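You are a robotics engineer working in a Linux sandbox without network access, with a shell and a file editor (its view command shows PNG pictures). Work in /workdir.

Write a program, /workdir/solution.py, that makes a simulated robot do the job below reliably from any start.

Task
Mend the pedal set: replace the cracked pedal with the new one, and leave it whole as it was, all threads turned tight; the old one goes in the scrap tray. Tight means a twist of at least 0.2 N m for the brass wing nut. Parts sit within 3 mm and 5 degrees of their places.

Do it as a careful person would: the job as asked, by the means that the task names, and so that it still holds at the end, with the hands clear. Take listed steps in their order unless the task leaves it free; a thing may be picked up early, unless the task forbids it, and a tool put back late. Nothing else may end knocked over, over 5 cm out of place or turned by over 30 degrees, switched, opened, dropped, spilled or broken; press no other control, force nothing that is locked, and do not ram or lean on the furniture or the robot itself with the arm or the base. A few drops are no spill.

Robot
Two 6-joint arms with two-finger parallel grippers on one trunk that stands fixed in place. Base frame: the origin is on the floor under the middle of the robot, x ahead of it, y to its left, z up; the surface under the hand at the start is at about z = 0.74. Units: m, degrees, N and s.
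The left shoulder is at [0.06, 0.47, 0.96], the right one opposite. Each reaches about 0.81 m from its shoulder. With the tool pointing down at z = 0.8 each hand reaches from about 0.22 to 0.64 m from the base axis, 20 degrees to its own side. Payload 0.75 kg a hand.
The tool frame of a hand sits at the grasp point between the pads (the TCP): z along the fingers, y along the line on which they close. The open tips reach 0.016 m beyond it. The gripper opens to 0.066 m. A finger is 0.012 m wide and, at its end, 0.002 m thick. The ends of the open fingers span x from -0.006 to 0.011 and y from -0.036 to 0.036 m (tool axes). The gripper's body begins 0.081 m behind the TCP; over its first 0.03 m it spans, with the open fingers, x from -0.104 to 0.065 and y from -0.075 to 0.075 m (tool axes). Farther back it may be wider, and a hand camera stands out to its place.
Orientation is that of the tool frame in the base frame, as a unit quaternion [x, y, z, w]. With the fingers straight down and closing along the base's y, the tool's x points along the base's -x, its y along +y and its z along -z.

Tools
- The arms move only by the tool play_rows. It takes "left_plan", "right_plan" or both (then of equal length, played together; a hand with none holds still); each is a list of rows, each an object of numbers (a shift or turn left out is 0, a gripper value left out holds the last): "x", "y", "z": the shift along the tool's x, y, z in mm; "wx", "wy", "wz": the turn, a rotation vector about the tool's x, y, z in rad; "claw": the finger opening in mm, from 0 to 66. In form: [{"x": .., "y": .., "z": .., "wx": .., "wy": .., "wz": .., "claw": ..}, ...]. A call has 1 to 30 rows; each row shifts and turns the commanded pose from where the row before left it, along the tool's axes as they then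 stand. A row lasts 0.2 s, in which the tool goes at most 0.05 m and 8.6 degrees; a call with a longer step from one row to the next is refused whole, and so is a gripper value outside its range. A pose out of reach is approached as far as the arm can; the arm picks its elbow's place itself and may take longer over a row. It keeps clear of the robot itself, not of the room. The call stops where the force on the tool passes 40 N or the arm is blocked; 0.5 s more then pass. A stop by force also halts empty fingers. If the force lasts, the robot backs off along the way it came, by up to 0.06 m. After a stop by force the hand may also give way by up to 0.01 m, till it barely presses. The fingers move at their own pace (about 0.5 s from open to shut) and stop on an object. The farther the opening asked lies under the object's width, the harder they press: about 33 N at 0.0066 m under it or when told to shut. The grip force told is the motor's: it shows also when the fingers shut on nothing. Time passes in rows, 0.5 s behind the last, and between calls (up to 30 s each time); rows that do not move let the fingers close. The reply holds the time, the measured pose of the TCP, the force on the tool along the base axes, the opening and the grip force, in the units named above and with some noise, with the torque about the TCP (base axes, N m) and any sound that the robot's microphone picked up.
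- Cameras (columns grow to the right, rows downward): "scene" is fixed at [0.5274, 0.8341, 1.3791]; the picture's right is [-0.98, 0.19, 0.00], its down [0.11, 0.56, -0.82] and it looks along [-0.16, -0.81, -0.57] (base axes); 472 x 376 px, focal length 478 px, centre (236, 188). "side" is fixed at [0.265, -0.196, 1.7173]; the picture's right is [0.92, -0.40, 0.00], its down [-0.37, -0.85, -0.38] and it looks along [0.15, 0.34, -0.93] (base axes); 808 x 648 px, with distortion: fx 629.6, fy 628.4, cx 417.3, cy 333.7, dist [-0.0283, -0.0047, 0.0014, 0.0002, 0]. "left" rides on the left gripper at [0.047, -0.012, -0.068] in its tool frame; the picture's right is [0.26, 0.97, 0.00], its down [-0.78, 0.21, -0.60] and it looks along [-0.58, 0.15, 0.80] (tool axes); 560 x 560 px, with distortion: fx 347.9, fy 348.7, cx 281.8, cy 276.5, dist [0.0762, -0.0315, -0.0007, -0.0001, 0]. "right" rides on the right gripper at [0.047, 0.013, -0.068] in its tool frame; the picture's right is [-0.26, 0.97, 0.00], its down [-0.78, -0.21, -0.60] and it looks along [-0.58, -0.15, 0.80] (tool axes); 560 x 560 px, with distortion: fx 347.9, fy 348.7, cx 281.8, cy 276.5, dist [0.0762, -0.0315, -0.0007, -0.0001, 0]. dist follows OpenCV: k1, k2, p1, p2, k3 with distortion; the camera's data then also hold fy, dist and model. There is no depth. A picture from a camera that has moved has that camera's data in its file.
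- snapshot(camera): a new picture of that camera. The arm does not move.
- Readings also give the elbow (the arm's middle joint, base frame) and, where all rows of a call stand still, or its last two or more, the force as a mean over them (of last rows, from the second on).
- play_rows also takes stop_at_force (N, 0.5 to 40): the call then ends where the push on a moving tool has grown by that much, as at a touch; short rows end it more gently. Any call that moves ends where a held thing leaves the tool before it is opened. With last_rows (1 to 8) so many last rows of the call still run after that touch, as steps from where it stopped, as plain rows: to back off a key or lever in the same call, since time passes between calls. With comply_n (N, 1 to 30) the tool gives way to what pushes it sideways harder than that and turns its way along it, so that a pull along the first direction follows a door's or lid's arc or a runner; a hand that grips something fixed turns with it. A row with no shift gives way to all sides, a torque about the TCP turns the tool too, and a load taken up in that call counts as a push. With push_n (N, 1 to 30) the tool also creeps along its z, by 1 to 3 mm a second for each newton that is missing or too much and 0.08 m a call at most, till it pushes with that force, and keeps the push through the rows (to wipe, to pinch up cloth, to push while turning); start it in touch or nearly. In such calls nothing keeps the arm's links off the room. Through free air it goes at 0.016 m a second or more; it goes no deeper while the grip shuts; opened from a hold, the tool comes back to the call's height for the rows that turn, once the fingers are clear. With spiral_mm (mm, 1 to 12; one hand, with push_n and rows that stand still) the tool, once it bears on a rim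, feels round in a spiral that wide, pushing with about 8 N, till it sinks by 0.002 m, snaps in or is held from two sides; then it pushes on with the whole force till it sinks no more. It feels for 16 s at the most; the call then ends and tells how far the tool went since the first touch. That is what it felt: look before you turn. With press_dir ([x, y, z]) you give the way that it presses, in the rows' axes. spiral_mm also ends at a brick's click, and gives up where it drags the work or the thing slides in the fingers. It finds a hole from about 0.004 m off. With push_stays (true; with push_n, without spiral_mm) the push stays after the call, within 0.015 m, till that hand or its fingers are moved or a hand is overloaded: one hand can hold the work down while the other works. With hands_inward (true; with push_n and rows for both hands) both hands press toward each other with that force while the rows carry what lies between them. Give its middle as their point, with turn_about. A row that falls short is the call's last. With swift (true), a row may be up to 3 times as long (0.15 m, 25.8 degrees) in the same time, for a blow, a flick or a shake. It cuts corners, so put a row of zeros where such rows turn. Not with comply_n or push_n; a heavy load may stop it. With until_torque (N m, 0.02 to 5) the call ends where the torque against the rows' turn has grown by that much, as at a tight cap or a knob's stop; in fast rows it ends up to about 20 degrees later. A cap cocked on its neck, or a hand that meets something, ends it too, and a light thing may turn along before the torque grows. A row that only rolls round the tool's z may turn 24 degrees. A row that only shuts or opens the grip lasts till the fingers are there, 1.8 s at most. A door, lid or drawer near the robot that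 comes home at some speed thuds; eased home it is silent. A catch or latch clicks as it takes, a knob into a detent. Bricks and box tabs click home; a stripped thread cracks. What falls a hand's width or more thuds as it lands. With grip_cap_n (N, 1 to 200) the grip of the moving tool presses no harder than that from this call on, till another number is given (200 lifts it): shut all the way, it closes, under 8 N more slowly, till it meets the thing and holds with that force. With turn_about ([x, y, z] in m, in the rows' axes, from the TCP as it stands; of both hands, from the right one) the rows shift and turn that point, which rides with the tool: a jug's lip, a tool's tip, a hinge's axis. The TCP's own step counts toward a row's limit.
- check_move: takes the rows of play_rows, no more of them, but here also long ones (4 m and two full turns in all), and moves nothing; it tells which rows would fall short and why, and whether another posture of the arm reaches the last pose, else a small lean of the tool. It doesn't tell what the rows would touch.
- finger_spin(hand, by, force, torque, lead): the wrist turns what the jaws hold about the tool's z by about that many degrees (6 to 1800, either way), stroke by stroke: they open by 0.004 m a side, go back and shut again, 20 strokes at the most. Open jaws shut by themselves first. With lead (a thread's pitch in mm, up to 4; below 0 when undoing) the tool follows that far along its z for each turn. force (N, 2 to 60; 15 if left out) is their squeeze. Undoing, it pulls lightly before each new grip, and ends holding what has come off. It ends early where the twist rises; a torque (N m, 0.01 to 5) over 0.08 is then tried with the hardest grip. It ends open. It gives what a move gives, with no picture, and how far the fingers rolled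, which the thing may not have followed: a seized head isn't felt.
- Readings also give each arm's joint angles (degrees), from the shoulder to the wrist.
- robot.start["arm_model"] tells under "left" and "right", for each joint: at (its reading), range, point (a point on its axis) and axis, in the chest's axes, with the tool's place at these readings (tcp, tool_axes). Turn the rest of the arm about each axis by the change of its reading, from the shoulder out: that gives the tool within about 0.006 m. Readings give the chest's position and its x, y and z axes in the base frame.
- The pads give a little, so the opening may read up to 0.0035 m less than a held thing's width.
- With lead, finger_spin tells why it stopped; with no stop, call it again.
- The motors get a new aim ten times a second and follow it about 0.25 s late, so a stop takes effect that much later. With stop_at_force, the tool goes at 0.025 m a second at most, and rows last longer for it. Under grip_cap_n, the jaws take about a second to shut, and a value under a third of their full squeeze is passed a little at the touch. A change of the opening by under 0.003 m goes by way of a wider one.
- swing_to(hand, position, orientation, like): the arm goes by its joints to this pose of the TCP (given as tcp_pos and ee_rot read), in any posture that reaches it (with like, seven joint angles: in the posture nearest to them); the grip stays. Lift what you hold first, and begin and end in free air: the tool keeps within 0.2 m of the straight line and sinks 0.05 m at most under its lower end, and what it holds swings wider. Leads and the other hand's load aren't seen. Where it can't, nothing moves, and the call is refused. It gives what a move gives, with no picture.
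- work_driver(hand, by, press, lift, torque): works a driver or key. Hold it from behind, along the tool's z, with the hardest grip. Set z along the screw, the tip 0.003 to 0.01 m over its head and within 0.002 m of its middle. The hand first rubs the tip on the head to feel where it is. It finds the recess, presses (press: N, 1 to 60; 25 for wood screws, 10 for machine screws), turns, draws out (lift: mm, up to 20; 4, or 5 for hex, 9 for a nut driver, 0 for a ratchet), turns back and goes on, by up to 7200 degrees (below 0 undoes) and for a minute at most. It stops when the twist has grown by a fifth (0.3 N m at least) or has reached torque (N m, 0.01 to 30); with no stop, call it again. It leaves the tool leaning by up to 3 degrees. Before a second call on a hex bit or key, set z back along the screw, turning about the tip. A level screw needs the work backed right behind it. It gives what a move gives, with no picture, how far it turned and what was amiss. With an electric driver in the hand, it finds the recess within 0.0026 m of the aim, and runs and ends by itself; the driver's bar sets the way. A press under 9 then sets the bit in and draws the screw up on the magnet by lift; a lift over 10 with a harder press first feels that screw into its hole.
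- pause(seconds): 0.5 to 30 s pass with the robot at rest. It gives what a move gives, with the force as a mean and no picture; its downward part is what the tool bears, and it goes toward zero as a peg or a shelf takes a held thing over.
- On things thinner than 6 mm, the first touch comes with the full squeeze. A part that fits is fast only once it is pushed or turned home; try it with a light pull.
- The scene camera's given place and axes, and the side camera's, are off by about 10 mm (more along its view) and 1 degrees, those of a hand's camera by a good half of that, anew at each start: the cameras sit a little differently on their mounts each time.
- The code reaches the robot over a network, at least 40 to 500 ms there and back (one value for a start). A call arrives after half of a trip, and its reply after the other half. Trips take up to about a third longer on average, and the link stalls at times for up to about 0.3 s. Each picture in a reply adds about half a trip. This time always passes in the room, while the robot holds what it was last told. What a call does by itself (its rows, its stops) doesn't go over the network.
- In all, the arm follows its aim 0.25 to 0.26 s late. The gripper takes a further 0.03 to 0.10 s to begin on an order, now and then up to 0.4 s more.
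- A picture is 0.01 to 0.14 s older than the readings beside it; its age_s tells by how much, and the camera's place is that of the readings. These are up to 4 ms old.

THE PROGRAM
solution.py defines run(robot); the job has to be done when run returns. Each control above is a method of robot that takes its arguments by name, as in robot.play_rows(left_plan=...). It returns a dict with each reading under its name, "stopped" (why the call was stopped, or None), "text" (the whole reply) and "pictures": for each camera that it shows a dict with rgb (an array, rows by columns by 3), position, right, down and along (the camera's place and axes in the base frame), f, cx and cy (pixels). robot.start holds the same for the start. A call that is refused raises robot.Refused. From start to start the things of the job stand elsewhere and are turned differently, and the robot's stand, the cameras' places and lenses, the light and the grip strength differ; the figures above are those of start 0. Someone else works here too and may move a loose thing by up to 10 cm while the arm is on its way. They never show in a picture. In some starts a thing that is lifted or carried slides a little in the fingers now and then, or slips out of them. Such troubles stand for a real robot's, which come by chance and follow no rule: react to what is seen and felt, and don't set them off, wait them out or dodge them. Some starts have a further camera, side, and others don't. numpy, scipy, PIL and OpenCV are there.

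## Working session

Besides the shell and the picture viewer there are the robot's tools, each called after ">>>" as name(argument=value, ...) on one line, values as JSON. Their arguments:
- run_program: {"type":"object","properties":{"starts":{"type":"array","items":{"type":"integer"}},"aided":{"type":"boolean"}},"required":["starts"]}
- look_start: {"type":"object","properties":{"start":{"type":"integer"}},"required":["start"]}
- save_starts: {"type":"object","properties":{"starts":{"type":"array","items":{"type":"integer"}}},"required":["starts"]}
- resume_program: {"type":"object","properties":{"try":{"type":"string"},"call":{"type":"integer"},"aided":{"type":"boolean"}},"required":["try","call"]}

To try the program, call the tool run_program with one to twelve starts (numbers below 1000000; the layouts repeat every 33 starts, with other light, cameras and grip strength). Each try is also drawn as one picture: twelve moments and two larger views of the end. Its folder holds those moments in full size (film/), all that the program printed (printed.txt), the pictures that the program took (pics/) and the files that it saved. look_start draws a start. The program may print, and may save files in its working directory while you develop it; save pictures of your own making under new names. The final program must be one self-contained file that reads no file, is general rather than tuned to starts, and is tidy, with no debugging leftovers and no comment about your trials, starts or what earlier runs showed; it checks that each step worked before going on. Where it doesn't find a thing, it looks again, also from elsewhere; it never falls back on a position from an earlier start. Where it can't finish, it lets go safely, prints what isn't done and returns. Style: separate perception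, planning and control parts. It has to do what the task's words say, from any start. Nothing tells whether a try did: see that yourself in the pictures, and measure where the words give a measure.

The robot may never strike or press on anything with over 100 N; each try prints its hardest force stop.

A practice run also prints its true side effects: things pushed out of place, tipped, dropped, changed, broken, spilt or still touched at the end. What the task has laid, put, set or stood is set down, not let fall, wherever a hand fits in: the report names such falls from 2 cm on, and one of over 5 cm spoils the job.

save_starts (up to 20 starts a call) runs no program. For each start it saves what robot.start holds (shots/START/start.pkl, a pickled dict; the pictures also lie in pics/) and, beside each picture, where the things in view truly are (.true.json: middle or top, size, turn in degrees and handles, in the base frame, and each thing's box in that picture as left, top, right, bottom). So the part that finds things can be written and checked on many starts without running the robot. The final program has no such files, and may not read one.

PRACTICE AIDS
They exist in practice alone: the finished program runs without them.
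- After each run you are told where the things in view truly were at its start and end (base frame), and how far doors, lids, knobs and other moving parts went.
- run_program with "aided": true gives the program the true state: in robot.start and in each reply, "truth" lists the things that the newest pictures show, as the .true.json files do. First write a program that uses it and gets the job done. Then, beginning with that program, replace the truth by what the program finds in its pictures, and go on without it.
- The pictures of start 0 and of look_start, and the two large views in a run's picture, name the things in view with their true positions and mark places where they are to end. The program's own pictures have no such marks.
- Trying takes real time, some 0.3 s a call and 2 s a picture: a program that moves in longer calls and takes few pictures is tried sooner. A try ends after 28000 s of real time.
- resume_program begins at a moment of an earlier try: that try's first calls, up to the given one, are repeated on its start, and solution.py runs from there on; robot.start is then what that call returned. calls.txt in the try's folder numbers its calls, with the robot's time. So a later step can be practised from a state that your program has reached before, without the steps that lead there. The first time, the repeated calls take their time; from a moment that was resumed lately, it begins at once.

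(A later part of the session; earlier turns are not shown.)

>>> run_program(starts=[8,10,11,16,24,18,19,20,21,22,23,25])

```text
start 8: the program ran to its end; ended at 1619 s after 943 calls; force stops 0; side effects: none; picture: runs/030_start8/film.png
truly, at the start (base frame, m): pedal housing middle [0.539, 0.15, 0.783], turned -84.0 degrees; left pedal middle [0.503, 0.213, 0.779], turned -84.0 degrees; middle pedal middle [0.51, 0.147, 0.779], turned -84.0 degrees; new pedal middle [0.542, -0.055, 0.75], turned -103.0 degrees; housing cover middle [0.539, 0.15, 0.815], turned -84.0 degrees; brass wing nut middle [0.548, 0.244, 0.822], turned -84.0 degrees; brass wing nut middle [0.567, 0.06, 0.822], turned -84.0 degrees; cracked pedal middle [0.516, 0.081, 0.779], turned -84.0 degrees; brass scrap top [0.55, -0.214, 0.744], turned 81.0 degrees; hammer rest rail middle [0.532, 0.392, 0.748], turned -1.0 degrees; felt hammer head middle [0.439, 0.465, 0.779], turned -90.0 degrees; felt hammer head middle [0.439, 0.497, 0.779], turned -90.0 degrees; felt hammer head middle [0.439, 0.529, 0.779], turned -90.0 degrees; scrap tray middle [0.55, -0.214, 0.754], turned 81.0 degrees; head rack middle [0.435, 0.545, 0.761], turned -90.0 degrees
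truly, at the end (base frame, m): pedal housing middle [0.38, 0.081, 0.783], turned -93.0 degrees; left pedal middle [0.353, 0.148, 0.779], turned -93.0 degrees; middle pedal middle [0.35, 0.082, 0.779], turned -93.0 degrees; new pedal middle [0.347, 0.016, 0.779], turned -93.0 degrees; housing cover middle [0.38, 0.081, 0.815], turned -92.0 degrees; brass wing nut middle [0.393, 0.171, 0.819], turned -105.0 degrees; brass wing nut middle [0.353, -0.096, 0.749], turned -90.0 degrees; cracked pedal middle [0.551, -0.215, 0.754], turned -100.0 degrees; brass scrap top [0.55, -0.214, 0.744], turned 81.0 degrees; white mailer left front ear middle [0.368, -0.564, 0.741], turned to -0.0 degrees (shut 90.0, open 0.0); white mailer left inner wall middle [0.455, -0.493, 0.741], turned to 0.0 degrees (shut 90.0, open 0.0); white mailer left wall top middle [0.455, -0.525, 0.741], turned to 0.0 degrees (shut 90.0, open 0.0); white mailer left outer wall middle [0.455, -0.557, 0.741], turned to -0.0 degrees (shut 90.0, open 0.0); white mailer front wall middle [0.367, -0.68, 0.741], turned to 0.0 degrees (shut 90.0, open 0.0); white mailer left back ear middle [0.542, -0.564, 0.741], turned to 0.0 degrees (shut 90.0, open 0.0); white mailer middle [0.455, -0.68, 0.741], turned -90.0 degrees
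truly, parts that move: white mailer left front ear turns from 90 (shut) to 0 (open) degrees: -0 at the start, -0 to -0 on the way, -0 at the end; white mailer left inner wall turns from 90 (shut) to 0 (open) degrees: 0 at the start, 0 to 0 on the way, 0 at the end; white mailer left wall top turns from 90 (shut) to 0 (open) degrees: 0 at the start, 0 to 0 on the way, 0 at the end; white mailer left outer wall turns from 90 (shut) to 0 (open) degrees: -0 at the start, -0 to -0 on the way, -0 at the end; white mailer left back ear turns from 90 (shut) to 0 (open) degrees: 0 at the start, 0 to 0 on the way, 0 at the end; white mailer front wall turns from 90 (shut) to 0 (open) degrees: 0 at the start, 0 to 0 on the way, 0 at the end
FAILED fasten_leftnut 941 Stuck('the left nut is not to be found')

start 10: the program ran to its end; ended at 1493 s after 856 calls; force stops 0; side effects: none; picture: runs/030_start10/film.png
truly, at the start (base frame, m): pedal housing middle [0.473, 0.098, 0.783], turned -55.0 degrees; left pedal middle [0.41, 0.135, 0.779], turned -55.0 degrees; middle pedal middle [0.449, 0.081, 0.779], turned -55.0 degrees; new pedal middle [0.449, -0.152, 0.75], turned -87.0 degrees; housing cover middle [0.473, 0.098, 0.815], turned -55.0 degrees; brass wing nut middle [0.434, 0.184, 0.822], turned -55.0 degrees; brass wing nut middle [0.541, 0.034, 0.822], turned -55.0 degrees; cracked pedal middle [0.487, 0.027, 0.779], turned -55.0 degrees; brass scrap top [0.527, -0.302, 0.744], turned -90.0 degrees; felt hammer head middle [0.438, 0.465, 0.779], turned -90.0 degrees; hammer rest rail middle [0.532, 0.392, 0.748], turned -1.0 degrees; felt hammer head middle [0.438, 0.497, 0.779], turned -90.0 degrees; felt hammer head middle [0.438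, 0.529, 0.779], turned -90.0 degrees; scrap tray middle [0.527, -0.302, 0.754], turned -90.0 degrees; felt hammer head middle [0.438, 0.561, 0.779], turned -90.0 degrees; head rack middle [0.434, 0.545, 0.761], turned -90.0 degrees
truly, at the end (base frame, m): pedal housing middle [0.473, 0.098, 0.783], turned -55.0 degrees; left pedal middle [0.411, 0.136, 0.779], turned -55.0 degrees; middle pedal middle [0.449, 0.081, 0.779], turned -56.0 degrees; new pedal middle [0.486, 0.027, 0.779], turned -56.0 degrees; housing cover middle [0.474, 0.098, 0.815], turned -55.0 degrees; brass wing nut middle [0.436, 0.184, 0.822], turned -118.0 degrees; brass wing nut middle [0.54, 0.033, 0.822], turned -30.0 degrees; cracked pedal middle [0.529, -0.301, 0.754], turned -90.0 degrees; brass scrap top [0.527, -0.302, 0.744], turned -90.0 degrees; felt hammer head middle [0.438, 0.497, 0.779], turned -90.0 degrees; felt hammer head middle [0.438, 0.465, 0.779], turned -90.0 degrees; felt hammer head middle [0.438, 0.529, 0.779], turned -90.0 degrees; felt hammer head middle [0.438, 0.561, 0.779], turned -90.0 degrees; white mailer left front ear middle [0.369, -0.564, 0.741], turned to -0.0 degrees (shut 90.0, open 0.0); felt hammer head middle [0.438, 0.593, 0.779], turned -90.0 degrees; head rack middle [0.434, 0.545, 0.761], turned -90.0 degrees
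truly, parts that move: white mailer left front ear turns from 90 (shut) to 0 (open) degrees: -0 at the start, -0 to -0 on the way, -0 at the end; white mailer left inner wall turns from 90 (shut) to 0 (open) degrees: 0 at the start, 0 to 0 on the way, 0 at the end; white mailer left wall top turns from 90 (shut) to 0 (open) degrees: 0 at the start, 0 to 0 on the way, 0 at the end; white mailer left outer wall turns from 90 (shut) to 0 (open) degrees: -0 at the start, -0 to -0 on the way, -0 at the end; white mailer front wall turns from 90 (shut) to 0 (open) degrees: 0 at the start, 0 to 0 on the way, 0 at the end; white mailer left back ear turns from 90 (shut) to 0 (open) degrees: 0 at the start, 0 to 0 on the way, 0 at the end
done 856 t 1493

start 11: the program ran to its end; ended at 2272 s after 1208 calls; force stops 0; side effects: none; picture: runs/030_start11/film.png
truly, at the start (base frame, m): pedal housing middle [0.44, 0.079, 0.783], turned -61.0 degrees; left pedal middle [0.382, 0.123, 0.779], turned -61.0 degrees; middle pedal middle [0.414, 0.065, 0.779], turned -61.0 degrees; new pedal middle [0.384, -0.145, 0.75], turned -95.0 degrees; housing cover middle [0.44, 0.079, 0.815], turned -61.0 degrees; brass wing nut middle [0.412, 0.169, 0.822], turned -61.0 degrees; brass wing nut middle [0.5, 0.007, 0.822], turned -61.0 degrees; cracked pedal middle [0.445, 0.007, 0.779], turned -61.0 degrees; brass scrap top [0.427, -0.302, 0.744], turned -90.0 degrees; scrap tray middle [0.427, -0.302, 0.754], turned -90.0 degrees; hammer rest rail middle [0.432, 0.392, 0.748], turned -1.0 degrees; felt hammer head middle [0.339, 0.465, 0.779], turned -90.0 degrees; felt hammer head middle [0.339, 0.497, 0.779], turned -90.0 degrees; white mailer left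 inner wall middle [0.355, -0.493, 0.741], turned to 0.0 degrees (shut 90.0, open 0.0); leaflet middle [0.739, -0.061, 0.873], turned -89.0 degrees
truly, at the end (base frame, m): pedal housing middle [0.441, 0.078, 0.783], turned -61.0 degrees; left pedal middle [0.382, 0.122, 0.779], turned -60.0 degrees; middle pedal middle [0.415, 0.064, 0.779], turned -61.0 degrees; new pedal middle [0.446, 0.007, 0.779], turned -61.0 degrees; housing cover middle [0.441, 0.078, 0.815], turned -60.0 degrees; brass wing nut middle [0.412, 0.168, 0.822], turned -146.0 degrees; brass wing nut middle [0.501, 0.007, 0.822], turned -33.0 degrees; cracked pedal middle [0.427, -0.304, 0.754], turned -90.0 degrees; brass scrap top [0.427, -0.302, 0.744], turned -90.0 degrees; felt hammer head middle [0.339, 0.465, 0.779], turned -90.0 degrees; felt hammer head middle [0.339, 0.497, 0.779], turned -90.0 degrees; felt hammer head middle [0.339, 0.529, 0.779], turned -90.0 degrees; felt hammer head middle [0.339, 0.561, 0.779], turned -90.0 degrees; felt hammer head middle [0.339, 0.593, 0.779], turned -90.0 degrees; head rack middle [0.335, 0.545, 0.761], turned -90.0 degrees; white mailer left inner wall middle [0.355, -0.493, 0.741], turned to 0.0 degrees (shut 90.0, open 0.0)
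truly, parts that move: white mailer left inner wall turns from 90 (shut) to 0 (open) degrees: 0 at the start, 0 to 0 on the way, 0 at the end; white mailer left wall top turns from 90 (shut) to 0 (open) degrees: 0 at the start, 0 to 0 on the way, 0 at the end; white mailer left front ear turns from 90 (shut) to 0 (open) degrees: -0 at the start, -0 to -0 on the way, -0 at the end; white mailer left outer wall turns from 90 (shut) to 0 (open) degrees: -0 at the start, -0 to -0 on the way, -0 at the end; white mailer left back ear turns from 90 (shut) to 0 (open) degrees: 0 at the start, 0 to 0 on the way, 0 at the end; white mailer front wall turns from 90 (shut) to 0 (open) degrees: 0 at the start, 0 to 0 on the way, 0 at the end
done 1208 t 2272

start 16: the program ran to its end; ended at 765 s after 484 calls; force stops 0; side effects: none; picture: runs/030_start16/film.png
truly, at the start (base frame, m): pedal housing middle [0.516, 0.205, 0.783], turned -64.0 degrees; left pedal middle [0.46, 0.252, 0.779], turned -64.0 degrees; middle pedal middle [0.489, 0.192, 0.779], turned -64.0 degrees; new pedal middle [0.486, -0.066, 0.75], turned -78.0 degrees; housing cover middle [0.516, 0.206, 0.815], turned -64.0 degrees; brass wing nut middle [0.492, 0.296, 0.822], turned -64.0 degrees; brass wing nut middle [0.573, 0.131, 0.822], turned -64.0 degrees; cracked pedal middle [0.518, 0.133, 0.779], turned -64.0 degrees; brass scrap top [0.427, -0.302, 0.744], turned -90.0 degrees; felt hammer head middle [0.339, 0.465, 0.779], turned -90.0 degrees; hammer rest rail middle [0.432, 0.392, 0.748], turned -1.0 degrees; felt hammer head middle [0.339, 0.497, 0.779], turned -90.0 degrees; felt hammer head middle [0.339, 0.529, 0.779], turned -90.0 degrees; felt hammer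 head middle [0.339, 0.561, 0.779], turned -90.0 degrees; head rack middle [0.335, 0.545, 0.761], turned -90.0 degrees; scrap tray middle [0.427, -0.302, 0.754], turned -90.0 degrees
truly, at the end (base frame, m): pedal housing middle [0.348, 0.029, 0.783], turned -90.0 degrees; left pedal middle [0.318, 0.095, 0.779], turned -90.0 degrees; middle pedal middle [0.319, 0.029, 0.779], turned -90.0 degrees; new pedal middle [0.319, -0.039, 0.779], turned -90.0 degrees; keeper bar middle [0.637, 0.263, 0.746], turned -87.0 degrees; housing cover middle [0.401, 0.249, 0.759], turned -180.0 degrees; brass wing nut middle [0.28, 0.358, 0.749], turned 90.0 degrees; brass wing nut middle [0.4, -0.207, 0.749], turned -90.0 degrees; cracked pedal middle [0.428, -0.305, 0.754], turned -90.0 degrees; brass scrap top [0.427, -0.302, 0.744], turned -90.0 degrees; white mailer left inner wall middle [0.355, -0.493, 0.741], turned to 0.0 degrees (shut 90.0, open 0.0); white mailer left wall top middle [0.355, -0.525, 0.741], turned to 0.0 degrees (shut 90.0, open 0.0); hammer rest rail middle [0.432, 0.392, 0.748], turned -1.0 degrees; white mailer left outer wall middle [0.355, -0.557, 0.741], turned to -0.0 degrees (shut 90.0, open 0.0); white mailer left front ear middle [0.268, -0.564, 0.741], turned to -0.0 degrees (shut 90.0, open 0.0); white mailer left back ear middle [0.442, -0.564, 0.741], turned to 0.0 degrees (shut 90.0, open 0.0)
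truly, parts that move: white mailer left inner wall turns from 90 (shut) to 0 (open) degrees: 0 at the start, 0 to 0 on the way, 0 at the end; white mailer left wall top turns from 90 (shut) to 0 (open) degrees: 0 at the start, 0 to 0 on the way, 0 at the end; white mailer left front ear turns from 90 (shut) to 0 (open) degrees: -0 at the start, -0 to -0 on the way, -0 at the end; white mailer left outer wall turns from 90 (shut) to 0 (open) degrees: -0 at the start, -0 to -0 on the way, -0 at the end; white mailer left back ear turns from 90 (shut) to 0 (open) degrees: 0 at the start, 0 to 0 on the way, 0 at the end; white mailer front wall turns from 90 (shut) to 0 (open) degrees: 0 at the start, 0 to 0 on the way, 0 at the end
FAILED put_in_bar 482 Stuck('the bar cannot be taken from where it lies')

start 24: the program ran to its end; ended at 239 s after 142 calls; force stops 0; side effects: none; picture: runs/030_start24/film.png
truly, at the start (base frame, m): pedal housing middle [0.438, 0.034, 0.783], turned -84.0 degrees; left pedal middle [0.402, 0.097, 0.779], turned -84.0 degrees; middle pedal middle [0.409, 0.031, 0.779], turned -84.0 degrees; new pedal middle [0.612, -0.03, 0.75], turned 11.0 degrees; housing cover middle [0.439, 0.034, 0.815], turned -84.0 degrees; brass wing nut middle [0.447, 0.128, 0.822], turned -84.0 degrees; brass wing nut middle [0.466, -0.055, 0.822], turned -84.0 degrees; cracked pedal middle [0.416, -0.035, 0.779], turned -84.0 degrees; brass scrap top [0.477, -0.252, 0.744], turned -90.0 degrees; scrap tray middle [0.477, -0.252, 0.754], turned -90.0 degrees; white mailer left inner wall middle [0.405, -0.443, 0.741], turned to 0.0 degrees (shut 90.0, open 0.0); white mailer left wall top middle [0.405, -0.475, 0.741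], turned to 0.0 degrees (shut 90.0, open 0.0)
truly, at the end (base frame, m): pedal housing middle [0.358, 0.032, 0.783], turned -89.0 degrees; left pedal middle [0.328, 0.098, 0.779], turned -89.0 degrees; middle pedal middle [0.328, 0.032, 0.779], turned -89.0 degrees; new pedal middle [0.487, -0.017, 0.75], turned -8.0 degrees; housing cover middle [0.358, 0.032, 0.815], turned -89.0 degrees; brass wing nut middle [0.375, 0.124, 0.822], turned -89.0 degrees; brass wing nut middle [0.377, -0.06, 0.822], turned -89.0 degrees; cracked pedal middle [0.329, -0.035, 0.779], turned -89.0 degrees; brass scrap top [0.477, -0.252, 0.744], turned -90.0 degrees; felt hammer head middle [0.388, 0.515, 0.779], turned -90.0 degrees; felt hammer head middle [0.388, 0.547, 0.779], turned -90.0 degrees; felt hammer head middle [0.388, 0.579, 0.779], turned -90.0 degrees; felt hammer head middle [0.388, 0.611, 0.779], turned -90.0 degrees; head rack middle [0.384, 0.595, 0.761], turned -90.0 degrees; felt hammer head middle [0.388, 0.643, 0.779], turned -90.0 degrees; felt hammer head middle [0.388, 0.675, 0.779], turned -90.0 degrees
truly, parts that move: white mailer left inner wall turns from 90 (shut) to 0 (open) degrees: 0 at the start, 0 to 0 on the way, 0 at the end; white mailer left wall top turns from 90 (shut) to 0 (open) degrees: 0 at the start, 0 to 0 on the way, 0 at the end; white mailer left front ear turns from 90 (shut) to 0 (open) degrees: -0 at the start, -0 to -0 on the way, -0 at the end; white mailer left outer wall turns from 90 (shut) to 0 (open) degrees: -0 at the start, -0 to -0 on the way, -0 at the end; white mailer front wall turns from 90 (shut) to 0 (open) degrees: 0 at the start, 0 to 0 on the way, 0 at the end; white mailer left back ear turns from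 90 (shut) to 0 (open) degrees: 0 at the start, 0 to 0 on the way, 0 at the end
FAILED arrange 140 Stuck('the new pedal is out of reach')

start 18: the program ran to its end; ended at 1724 s after 1025 calls; force stops 0; side effects: none; picture: runs/030_start18/film.png
truly, at the start (base frame, m): pedal housing middle [0.556, 0.223, 0.783], turned -37.0 degrees; left pedal middle [0.485, 0.239, 0.779], turned -37.0 degrees; middle pedal middle [0.539, 0.2, 0.779], turned -37.0 degrees; new pedal middle [0.559, -0.013, 0.75], turned -80.0 degrees; housing cover middle [0.556, 0.224, 0.815], turned -37.0 degrees; brass wing nut middle [0.493, 0.293, 0.822], turned -37.0 degrees; brass wing nut middle [0.641, 0.183, 0.822], turned -37.0 degrees; cracked pedal middle [0.592, 0.16, 0.779], turned -37.0 degrees; brass scrap top [0.477, -0.252, 0.744], turned -90.0 degrees; scrap tray middle [0.477, -0.252, 0.754], turned -90.0 degrees; felt hammer head middle [0.388, 0.515, 0.779], turned -90.0 degrees; hammer rest rail middle [0.482, 0.442, 0.748], turned -1.0 degrees; felt hammer head middle [0.388, 0.547, 0.779], turned -90.0 degrees; felt hammer head middle [0.388, 0.579, 0.779], turned -90.0 degrees; felt hammer head middle [0.388, 0.611, 0.779], turned -90.0 degrees
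truly, at the end (base frame, m): pedal housing middle [0.555, 0.222, 0.783], turned -37.0 degrees; left pedal middle [0.484, 0.238, 0.779], turned -36.0 degrees; middle pedal middle [0.538, 0.197, 0.779], turned -37.0 degrees; new pedal middle [0.591, 0.158, 0.779], turned -37.0 degrees; housing cover middle [0.556, 0.222, 0.815], turned -37.0 degrees; brass wing nut middle [0.493, 0.292, 0.822], turned 8.0 degrees; brass wing nut middle [0.64, 0.181, 0.822], turned -12.0 degrees; cracked pedal middle [0.478, -0.251, 0.754], turned -90.0 degrees; brass scrap top [0.477, -0.252, 0.744], turned -90.0 degrees; felt hammer head middle [0.388, 0.515, 0.779], turned -90.0 degrees; felt hammer head middle [0.388, 0.547, 0.779], turned -90.0 degrees; white mailer left front ear middle [0.318, -0.514, 0.741], turned to -0.0 degrees (shut 90.0, open 0.0); white mailer left wall top middle [0.405, -0.475, 0.741], turned to 0.0 degrees (shut 90.0, open 0.0); white mailer left inner wall middle [0.405, -0.443, 0.741], turned to 0.0 degrees (shut 90.0, open 0.0); white mailer left outer wall middle [0.405, -0.507, 0.741], turned to -0.0 degrees (shut 90.0, open 0.0); head rack middle [0.384, 0.595, 0.761], turned -90.0 degrees
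truly, parts that move: white mailer left front ear turns from 90 (shut) to 0 (open) degrees: -0 at the start, -0 to -0 on the way, -0 at the end; white mailer left wall top turns from 90 (shut) to 0 (open) degrees: 0 at the start, 0 to 0 on the way, 0 at the end; white mailer left inner wall turns from 90 (shut) to 0 (open) degrees: 0 at the start, 0 to 0 on the way, 0 at the end; white mailer left outer wall turns from 90 (shut) to 0 (open) degrees: -0 at the start, -0 to -0 on the way, -0 at the end; white mailer front wall turns from 90 (shut) to 0 (open) degrees: 0 at the start, 0 to 0 on the way, 0 at the end; white mailer left back ear turns from 90 (shut) to 0 (open) degrees: 0 at the start, 0 to 0 on the way, 0 at the end; white mailer left lid wing turns from 90 (shut) to 0 (open) degrees: 0 at the start, 0 to 0 on the way, 0 at the end
done 1025 t 1724

start 19: the program ran to its end; ended at 907 s after 518 calls; force stops 1, the hardest at 40 N; side effects: soft pedal is still touched; picture: runs/030_start19/film.png
truly, at the start (base frame, m): pedal housing middle [0.482, 0.076, 0.783], turned -107.0 degrees; left pedal middle [0.473, 0.148, 0.779], turned -107.0 degrees; middle pedal middle [0.454, 0.085, 0.779], turned -107.0 degrees; new pedal middle [0.452, -0.149, 0.75], turned -82.0 degrees; housing cover middle [0.482, 0.076, 0.815], turned -107.0 degrees; brass wing nut middle [0.526, 0.159, 0.822], turned -107.0 degrees; brass wing nut middle [0.473, -0.017, 0.822], turned -107.0 degrees; cracked pedal middle [0.435, 0.021, 0.779], turned -107.0 degrees; brass scrap top [0.427, -0.302, 0.744], turned -90.0 degrees; hammer rest rail middle [0.432, 0.392, 0.748], turned -1.0 degrees; felt hammer head middle [0.339, 0.465, 0.779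], turned -90.0 degrees; scrap tray middle [0.427, -0.302, 0.754], turned -90.0 degrees; felt hammer head middle [0.339, 0.497, 0.779], turned -90.0 degrees
truly, at the end (base frame, m): pedal housing middle [0.337, 0.067, 0.783], turned -81.0 degrees; left pedal middle [0.297, 0.127, 0.779], turned -81.0 degrees; middle pedal middle [0.308, 0.062, 0.779], turned -81.0 degrees; new pedal middle [0.317, -0.003, 0.779], turned -82.0 degrees; keeper bar middle [0.319, 0.071, 0.798], turned -103.0 degrees; housing cover middle [0.393, 0.268, 0.759], turned 178.0 degrees; brass wing nut middle [0.276, 0.403, 0.749], turned -90.0 degrees; brass wing nut middle [0.303, -0.159, 0.749], turned -90.0 degrees; cracked pedal middle [0.43, -0.299, 0.754], turned -90.0 degrees; brass scrap top [0.428, -0.299, 0.744], turned -90.0 degrees; white mailer left inner wall middle [0.355, -0.493, 0.741], turned to 0.0 degrees (shut 90.0, open 0.0); white mailer left wall top middle [0.355, -0.525, 0.741], turned to 0.0 degrees (shut 90.0, open 0.0); white mailer left front ear middle [0.268, -0.564, 0.741], turned to -0.0 degrees (shut 90.0, open 0.0); white mailer left outer wall middle [0.355, -0.557, 0.741], turned to -0.0 degrees (shut 90.0, open 0.0); white mailer left back ear middle [0.442, -0.564, 0.741], turned to 0.0 degrees (shut 90.0, open 0.0); scrap tray middle [0.428, -0.299, 0.754], turned -90.0 degrees
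truly, parts that move: white mailer left inner wall turns from 90 (shut) to 0 (open) degrees: 0 at the start, 0 to 0 on the way, 0 at the end; white mailer left wall top turns from 90 (shut) to 0 (open) degrees: 0 at the start, 0 to 0 on the way, 0 at the end; white mailer left front ear turns from 90 (shut) to 0 (open) degrees: -0 at the start, -0 to -0 on the way, -0 at the end; white mailer left outer wall turns from 90 (shut) to 0 (open) degrees: -0 at the start, -0 to -0 on the way, -0 at the end; white mailer left back ear turns from 90 (shut) to 0 (open) degrees: 0 at the start, 0 to 0 on the way, 0 at the end; white mailer front wall turns from 90 (shut) to 0 (open) degrees: 0 at the start, 0 to 0 on the way, 0 at the end
FAILED put_in_bar 516 Stuck('the bar has jammed')

start 20: the program ran to its end; ended at 1516 s after 832 calls; force stops 0; side effects: none; picture: runs/030_start20/film.png
truly, at the start (base frame, m): pedal housing middle [0.57, 0.217, 0.783], turned -123.0 degrees; left pedal middle [0.582, 0.289, 0.779], turned -123.0 degrees; middle pedal middle [0.545, 0.233, 0.779], turned -123.0 degrees; new pedal middle [0.453, -0.011, 0.75], turned 84.0 degrees; housing cover middle [0.57, 0.217, 0.815], turned -123.0 degrees; brass wing nut middle [0.636, 0.284, 0.822], turned -123.0 degrees; brass wing nut middle [0.535, 0.13, 0.822], turned -123.0 degrees; cracked pedal middle [0.509, 0.178, 0.779], turned -123.0 degrees; brass scrap top [0.477, -0.202, 0.744], turned -90.0 degrees; scrap tray middle [0.477, -0.202, 0.754], turned -90.0 degrees; white mailer left inner wall middle [0.405, -0.393, 0.741], turned to 0.0 degrees (shut 90.0, open 0.0); felt hammer head middle [0.389, 0.565, 0.779], turned -90.0 degrees; hammer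 rest rail middle [0.482, 0.492, 0.748], turned -1.0 degrees; white mailer left wall top middle [0.405, -0.425, 0.741], turned to 0.0 degrees (shut 90.0, open 0.0); felt hammer head middle [0.389, 0.597, 0.779], turned -90.0 degrees
truly, at the end (base frame, m): pedal housing middle [0.571, 0.217, 0.783], turned -123.0 degrees; left pedal middle [0.582, 0.289, 0.779], turned -123.0 degrees; middle pedal middle [0.546, 0.233, 0.779], turned -123.0 degrees; new pedal middle [0.51, 0.178, 0.779], turned -123.0 degrees; housing cover middle [0.571, 0.216, 0.815], turned -123.0 degrees; brass wing nut middle [0.637, 0.283, 0.822], turned -23.0 degrees; brass wing nut middle [0.535, 0.13, 0.822], turned 81.0 degrees; cracked pedal middle [0.474, -0.202, 0.754], turned -90.0 degrees; brass scrap top [0.477, -0.202, 0.744], turned -90.0 degrees; felt hammer head middle [0.389, 0.565, 0.779], turned -90.0 degrees; white mailer left front ear middle [0.318, -0.464, 0.741], turned to -0.0 degrees (shut 90.0, open 0.0); felt hammer head middle [0.389, 0.597, 0.779], turned -90.0 degrees; white mailer left outer wall middle [0.405, -0.457, 0.741], turned to -0.0 degrees (shut 90.0, open 0.0); white mailer left wall top middle [0.405, -0.425, 0.741], turned to 0.0 degrees (shut 90.0, open 0.0); white mailer front wall middle [0.317, -0.58, 0.741], turned to 0.0 degrees (shut 90.0, open 0.0); felt hammer head middle [0.389, 0.629, 0.779], turned -90.0 degrees
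truly, parts that move: white mailer left inner wall turns from 90 (shut) to 0 (open) degrees: 0 at the start, 0 to 0 on the way, 0 at the end; white mailer left wall top turns from 90 (shut) to 0 (open) degrees: 0 at the start, 0 to 0 on the way, 0 at the end; white mailer left front ear turns from 90 (shut) to 0 (open) degrees: -0 at the start, -0 to -0 on the way, -0 at the end; white mailer left outer wall turns from 90 (shut) to 0 (open) degrees: -0 at the start, -0 to -0 on the way, -0 at the end; white mailer front wall turns from 90 (shut) to 0 (open) degrees: 0 at the start, 0 to 0 on the way, 0 at the end; white mailer left back ear turns from 90 (shut) to 0 (open) degrees: 0 at the start, 0 to 0 on the way, 0 at the end
done 832 t 1516

start 21: the program ran to its end; ended at 1696 s after 898 calls; force stops 0; side effects: none; picture: runs/030_start21/film.png
truly, at the start (base frame, m): pedal housing middle [0.467, 0.108, 0.783], turned -51.0 degrees; left pedal middle [0.402, 0.14, 0.779], turned -51.0 degrees; middle pedal middle [0.444, 0.089, 0.779], turned -51.0 degrees; new pedal middle [0.529, -0.135, 0.75], turned -97.0 degrees; housing cover middle [0.467, 0.108, 0.815], turned -51.0 degrees; brass wing nut middle [0.423, 0.191, 0.822], turned -51.0 degrees; brass wing nut middle [0.539, 0.048, 0.822], turned -51.0 degrees; cracked pedal middle [0.486, 0.037, 0.779], turned -51.0 degrees; brass scrap top [0.477, -0.252, 0.744], turned -90.0 degrees; scrap tray middle [0.477, -0.252, 0.754], turned -90.0 degrees; white mailer left inner wall middle [0.405, -0.443, 0.741], turned to 0.0 degrees (shut 90.0, open 0.0); hammer rest rail middle [0.482, 0.442, 0.748], turned -1.0 degrees; felt hammer head middle [0.388, 0.515, 0.779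], turned -90.0 degrees; white mailer left wall top middle [0.405, -0.475, 0.741], turned to 0.0 degrees (shut 90.0, open 0.0)
truly, at the end (base frame, m): pedal housing middle [0.467, 0.107, 0.783], turned -51.0 degrees; left pedal middle [0.401, 0.141, 0.779], turned -51.0 degrees; middle pedal middle [0.443, 0.089, 0.779], turned -51.0 degrees; new pedal middle [0.485, 0.037, 0.779], turned -52.0 degrees; housing cover middle [0.466, 0.108, 0.815], turned -51.0 degrees; brass wing nut middle [0.423, 0.191, 0.822], turned -130.0 degrees; brass wing nut middle [0.539, 0.047, 0.822], turned -27.0 degrees; cracked pedal middle [0.476, -0.25, 0.754], turned -90.0 degrees; brass scrap top [0.477, -0.252, 0.744], turned -90.0 degrees; felt hammer head middle [0.388, 0.515, 0.779], turned -90.0 degrees; felt hammer head middle [0.388, 0.547, 0.779], turned -90.0 degrees; felt hammer head middle [0.388, 0.579, 0.779], turned -90.0 degrees; white mailer left front ear middle [0.318, -0.514, 0.741], turned to -0.0 degrees (shut 90.0, open 0.0); felt hammer head middle [0.388, 0.611, 0.779], turned -90.0 degrees; head rack middle [0.384, 0.595, 0.761], turned -90.0 degrees; white mailer left wall top middle [0.405, -0.475, 0.741], turned to 0.0 degrees (shut 90.0, open 0.0)
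truly, parts that move: white mailer left inner wall turns from 90 (shut) to 0 (open) degrees: 0 at the start, 0 to 0 on the way, 0 at the end; white mailer left wall top turns from 90 (shut) to 0 (open) degrees: 0 at the start, 0 to 0 on the way, 0 at the end; white mailer left front ear turns from 90 (shut) to 0 (open) degrees: -0 at the start, -0 to -0 on the way, -0 at the end; white mailer left outer wall turns from 90 (shut) to 0 (open) degrees: -0 at the start, -0 to -0 on the way, -0 at the end; white mailer front wall turns from 90 (shut) to 0 (open) degrees: 0 at the start, 0 to 0 on the way, 0 at the end; white mailer left back ear turns from 90 (shut) to 0 (open) degrees: 0 at the start, 0 to 0 on the way, 0 at the end
done 898 t 1696

start 22: the program ran to its end; ended at 1901 s after 1080 calls; force stops 0; side effects: none; picture: runs/030_start22/film.png
truly, at the start (base frame, m): pedal housing middle [0.56, 0.174, 0.783], turned -146.0 degrees; left pedal middle [0.598, 0.236, 0.779], turned -146.0 degrees; middle pedal middle [0.543, 0.199, 0.779], turned -146.0 degrees; new pedal middle [0.601, -0.036, 0.75], turned 90.0 degrees; housing cover middle [0.56, 0.174, 0.815], turned -146.0 degrees; brass wing nut middle [0.646, 0.21, 0.822], turned -146.0 degrees; brass wing nut middle [0.494, 0.108, 0.822], turned -146.0 degrees; cracked pedal middle [0.488, 0.162, 0.779], turned -146.0 degrees; brass scrap top [0.527, -0.252, 0.744], turned -90.0 degrees; scrap tray middle [0.527, -0.252, 0.754], turned -90.0 degrees; hammer rest rail middle [0.532, 0.442, 0.748], turned -1.0 degrees; felt hammer head middle [0.439, 0.515, 0.779], turned -90.0 degrees; felt hammer head middle [0.439, 0.547, 0.779], turned -90.0 degrees; felt hammer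 head middle [0.439, 0.579, 0.779], turned -90.0 degrees
truly, at the end (base frame, m): pedal housing middle [0.559, 0.171, 0.783], turned -146.0 degrees; left pedal middle [0.599, 0.232, 0.779], turned -147.0 degrees; middle pedal middle [0.543, 0.195, 0.779], turned -147.0 degrees; new pedal middle [0.488, 0.159, 0.779], turned -146.0 degrees; housing cover middle [0.559, 0.171, 0.815], turned -146.0 degrees; brass wing nut middle [0.646, 0.206, 0.822], turned -49.0 degrees; brass wing nut middle [0.493, 0.105, 0.822], turned -123.0 degrees; cracked pedal middle [0.528, -0.251, 0.754], turned -90.0 degrees; brass scrap top [0.527, -0.252, 0.744], turned -90.0 degrees; felt hammer head middle [0.439, 0.515, 0.779], turned -90.0 degrees; white mailer left front ear middle [0.368, -0.514, 0.741], turned to -0.0 degrees (shut 90.0, open 0.0); felt hammer head middle [0.439, 0.547, 0.779], turned -90.0 degrees; felt hammer head middle [0.439, 0.579, 0.779], turned -90.0 degrees; felt hammer head middle [0.439, 0.611, 0.779], turned -90.0 degrees; white mailer left wall top middle [0.455, -0.475, 0.741], turned to 0.0 degrees (shut 90.0, open 0.0); white mailer left inner wall middle [0.455, -0.443, 0.741], turned to 0.0 degrees (shut 90.0, open 0.0)
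truly, parts that move: white mailer left front ear turns from 90 (shut) to 0 (open) degrees: -0 at the start, -0 to -0 on the way, -0 at the end; white mailer left wall top turns from 90 (shut) to 0 (open) degrees: 0 at the start, 0 to 0 on the way, 0 at the end; white mailer left inner wall turns from 90 (shut) to 0 (open) degrees: 0 at the start, 0 to 0 on the way, 0 at the end; white mailer left outer wall turns from 90 (shut) to 0 (open) degrees: -0 at the start, -0 to -0 on the way, -0 at the end; white mailer front wall turns from 90 (shut) to 0 (open) degrees: 0 at the start, 0 to 0 on the way, 0 at the end; white mailer left back ear turns from 90 (shut) to 0 (open) degrees: 0 at the start, 0 to 0 on the way, 0 at the end
done 1080 t 1901

start 23: the program ran to its end; ended at 595 s after 372 calls; force stops 0; side effects: none; picture: runs/030_start23/film.png
truly, at the start (base frame, m): pedal housing middle [0.504, 0.226, 0.783], turned -51.0 degrees; left pedal middle [0.439, 0.259, 0.779], turned -51.0 degrees; middle pedal middle [0.481, 0.207, 0.779], turned -51.0 degrees; new pedal middle [0.387, -0.034, 0.75], turned -89.0 degrees; housing cover middle [0.504, 0.226, 0.815], turned -51.0 degrees; brass wing nut middle [0.461, 0.309, 0.822], turned -51.0 degrees; brass wing nut middle [0.576, 0.165, 0.822], turned -51.0 degrees; cracked pedal middle [0.522, 0.156, 0.779], turned -51.0 degrees; brass scrap top [0.427, -0.252, 0.744], turned -90.0 degrees; felt hammer head middle [0.339, 0.515, 0.779], turned -90.0 degrees; hammer rest rail middle [0.432, 0.442, 0.748], turned -1.0 degrees; felt hammer head middle [0.339, 0.547, 0.779], turned -90.0 degrees; felt hammer head middle [0.339, 0.579, 0.779], turned -90.0 degrees; scrap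 tray middle [0.427, -0.252, 0.754], turned -90.0 degrees; felt hammer head middle [0.339, 0.611, 0.779], turned -90.0 degrees; head rack middle [0.335, 0.595, 0.761], turned -90.0 degrees
truly, at the end (base frame, m): pedal housing middle [0.353, 0.029, 0.783], turned -91.0 degrees; left pedal middle [0.325, 0.096, 0.779], turned -92.0 degrees; middle pedal middle [0.323, 0.03, 0.779], turned -92.0 degrees; new pedal middle [0.416, -0.154, 0.75], turned 91.0 degrees; housing cover middle [0.346, 0.032, 0.837], turned -91.0 degrees; brass wing nut middle [0.283, 0.415, 0.749], turned 91.0 degrees; brass wing nut middle [0.473, -0.102, 0.749], turned 1.0 degrees; cracked pedal middle [0.321, -0.037, 0.779], turned -92.0 degrees; brass scrap top [0.427, -0.252, 0.744], turned -90.0 degrees; white mailer left front ear middle [0.268, -0.514, 0.741], turned to -0.0 degrees (shut 90.0, open 0.0); white mailer left wall top middle [0.355, -0.475, 0.741], turned to 0.0 degrees (shut 90.0, open 0.0); white mailer left inner wall middle [0.355, -0.443, 0.741], turned to 0.0 degrees (shut 90.0, open 0.0); white mailer left outer wall middle [0.355, -0.507, 0.741], turned to -0.0 degrees (shut 90.0, open 0.0); white mailer left back ear middle [0.442, -0.514, 0.741], turned to 0.0 degrees (shut 90.0, open 0.0); white mailer front wall middle [0.267, -0.63, 0.741], turned to 0.0 degrees (shut 90.0, open 0.0); white mailer middle [0.355, -0.63, 0.741], turned -90.0 degrees
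truly, parts that move: white mailer left front ear turns from 90 (shut) to 0 (open) degrees: -0 at the start, -0 to -0 on the way, -0 at the end; white mailer left wall top turns from 90 (shut) to 0 (open) degrees: 0 at the start, 0 to 0 on the way, 0 at the end; white mailer left inner wall turns from 90 (shut) to 0 (open) degrees: 0 at the start, 0 to 0 on the way, 0 at the end; white mailer left outer wall turns from 90 (shut) to 0 (open) degrees: -0 at the start, -0 to -0 on the way, -0 at the end; white mailer left back ear turns from 90 (shut) to 0 (open) degrees: 0 at the start, 0 to 0 on the way, 0 at the end; white mailer front wall turns from 90 (shut) to 0 (open) degrees: 0 at the start, 0 to 0 on the way, 0 at the end
FAILED take_off_cover 370 Stuck('the cover is not to be found')

start 25: the program ran to its end; ended at 1676 s after 900 calls; force stops 0; side effects: none; picture: runs/030_start25/film.png
truly, at the start (base frame, m): pedal housing middle [0.445, 0.16, 0.783], turned -39.0 degrees; left pedal middle [0.375, 0.179, 0.779], turned -39.0 degrees; middle pedal middle [0.426, 0.137, 0.779], turned -39.0 degrees; new pedal middle [0.481, -0.141, 0.75], turned -99.0 degrees; housing cover middle [0.445, 0.16, 0.815], turned -39.0 degrees; brass wing nut middle [0.385, 0.232, 0.822], turned -39.0 degrees; brass wing nut middle [0.528, 0.116, 0.822], turned -39.0 degrees; cracked pedal middle [0.478, 0.095, 0.779], turned -39.0 degrees; brass scrap top [0.477, -0.252, 0.744], turned -90.0 degrees; felt hammer head middle [0.388, 0.515, 0.779], turned -90.0 degrees; hammer rest rail middle [0.482, 0.442, 0.748], turned -1.0 degrees; felt hammer head middle [0.388, 0.547, 0.779], turned -90.0 degrees; felt hammer head middle [0.388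, 0.579, 0.779], turned -90.0 degrees; felt hammer head middle [0.388, 0.611, 0.779], turned -90.0 degrees; head rack middle [0.384, 0.595, 0.761], turned -90.0 degrees; felt hammer head middle [0.388, 0.643, 0.779], turned -90.0 degrees
truly, at the end (base frame, m): pedal housing middle [0.444, 0.161, 0.783], turned -39.0 degrees; left pedal middle [0.374, 0.18, 0.779], turned -39.0 degrees; middle pedal middle [0.426, 0.138, 0.779], turned -39.0 degrees; new pedal middle [0.477, 0.095, 0.779], turned -40.0 degrees; housing cover middle [0.444, 0.161, 0.815], turned -39.0 degrees; brass wing nut middle [0.385, 0.233, 0.822], turned -116.0 degrees; brass wing nut middle [0.527, 0.116, 0.822], turned 165.0 degrees; cracked pedal middle [0.481, -0.25, 0.754], turned -90.0 degrees; felt hammer head middle [0.388, 0.515, 0.779], turned -90.0 degrees; felt hammer head middle [0.388, 0.547, 0.779], turned -90.0 degrees; white mailer left front ear middle [0.318, -0.514, 0.741], turned to -0.0 degrees (shut 90.0, open 0.0); felt hammer head middle [0.388, 0.579, 0.779], turned -90.0 degrees; white mailer left wall top middle [0.405, -0.475, 0.741], turned to 0.0 degrees (shut 90.0, open 0.0); felt hammer head middle [0.388, 0.611, 0.779], turned -90.0 degrees; white mailer left outer wall middle [0.405, -0.507, 0.741], turned to -0.0 degrees (shut 90.0, open 0.0); white mailer left inner wall middle [0.405, -0.443, 0.741], turned to 0.0 degrees (shut 90.0, open 0.0)
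truly, parts that move: white mailer left front ear turns from 90 (shut) to 0 (open) degrees: -0 at the start, -0 to -0 on the way, -0 at the end; white mailer left wall top turns from 90 (shut) to 0 (open) degrees: 0 at the start, 0 to 0 on the way, 0 at the end; white mailer left inner wall turns from 90 (shut) to 0 (open) degrees: 0 at the start, 0 to 0 on the way, 0 at the end; white mailer left outer wall turns from 90 (shut) to 0 (open) degrees: -0 at the start, -0 to -0 on the way, -0 at the end; white mailer front wall turns from 90 (shut) to 0 (open) degrees: 0 at the start, 0 to 0 on the way, 0 at the end; white mailer left back ear turns from 90 (shut) to 0 (open) degrees: 0 at the start, 0 to 0 on the way, 0 at the end
done 900 t 1676
```

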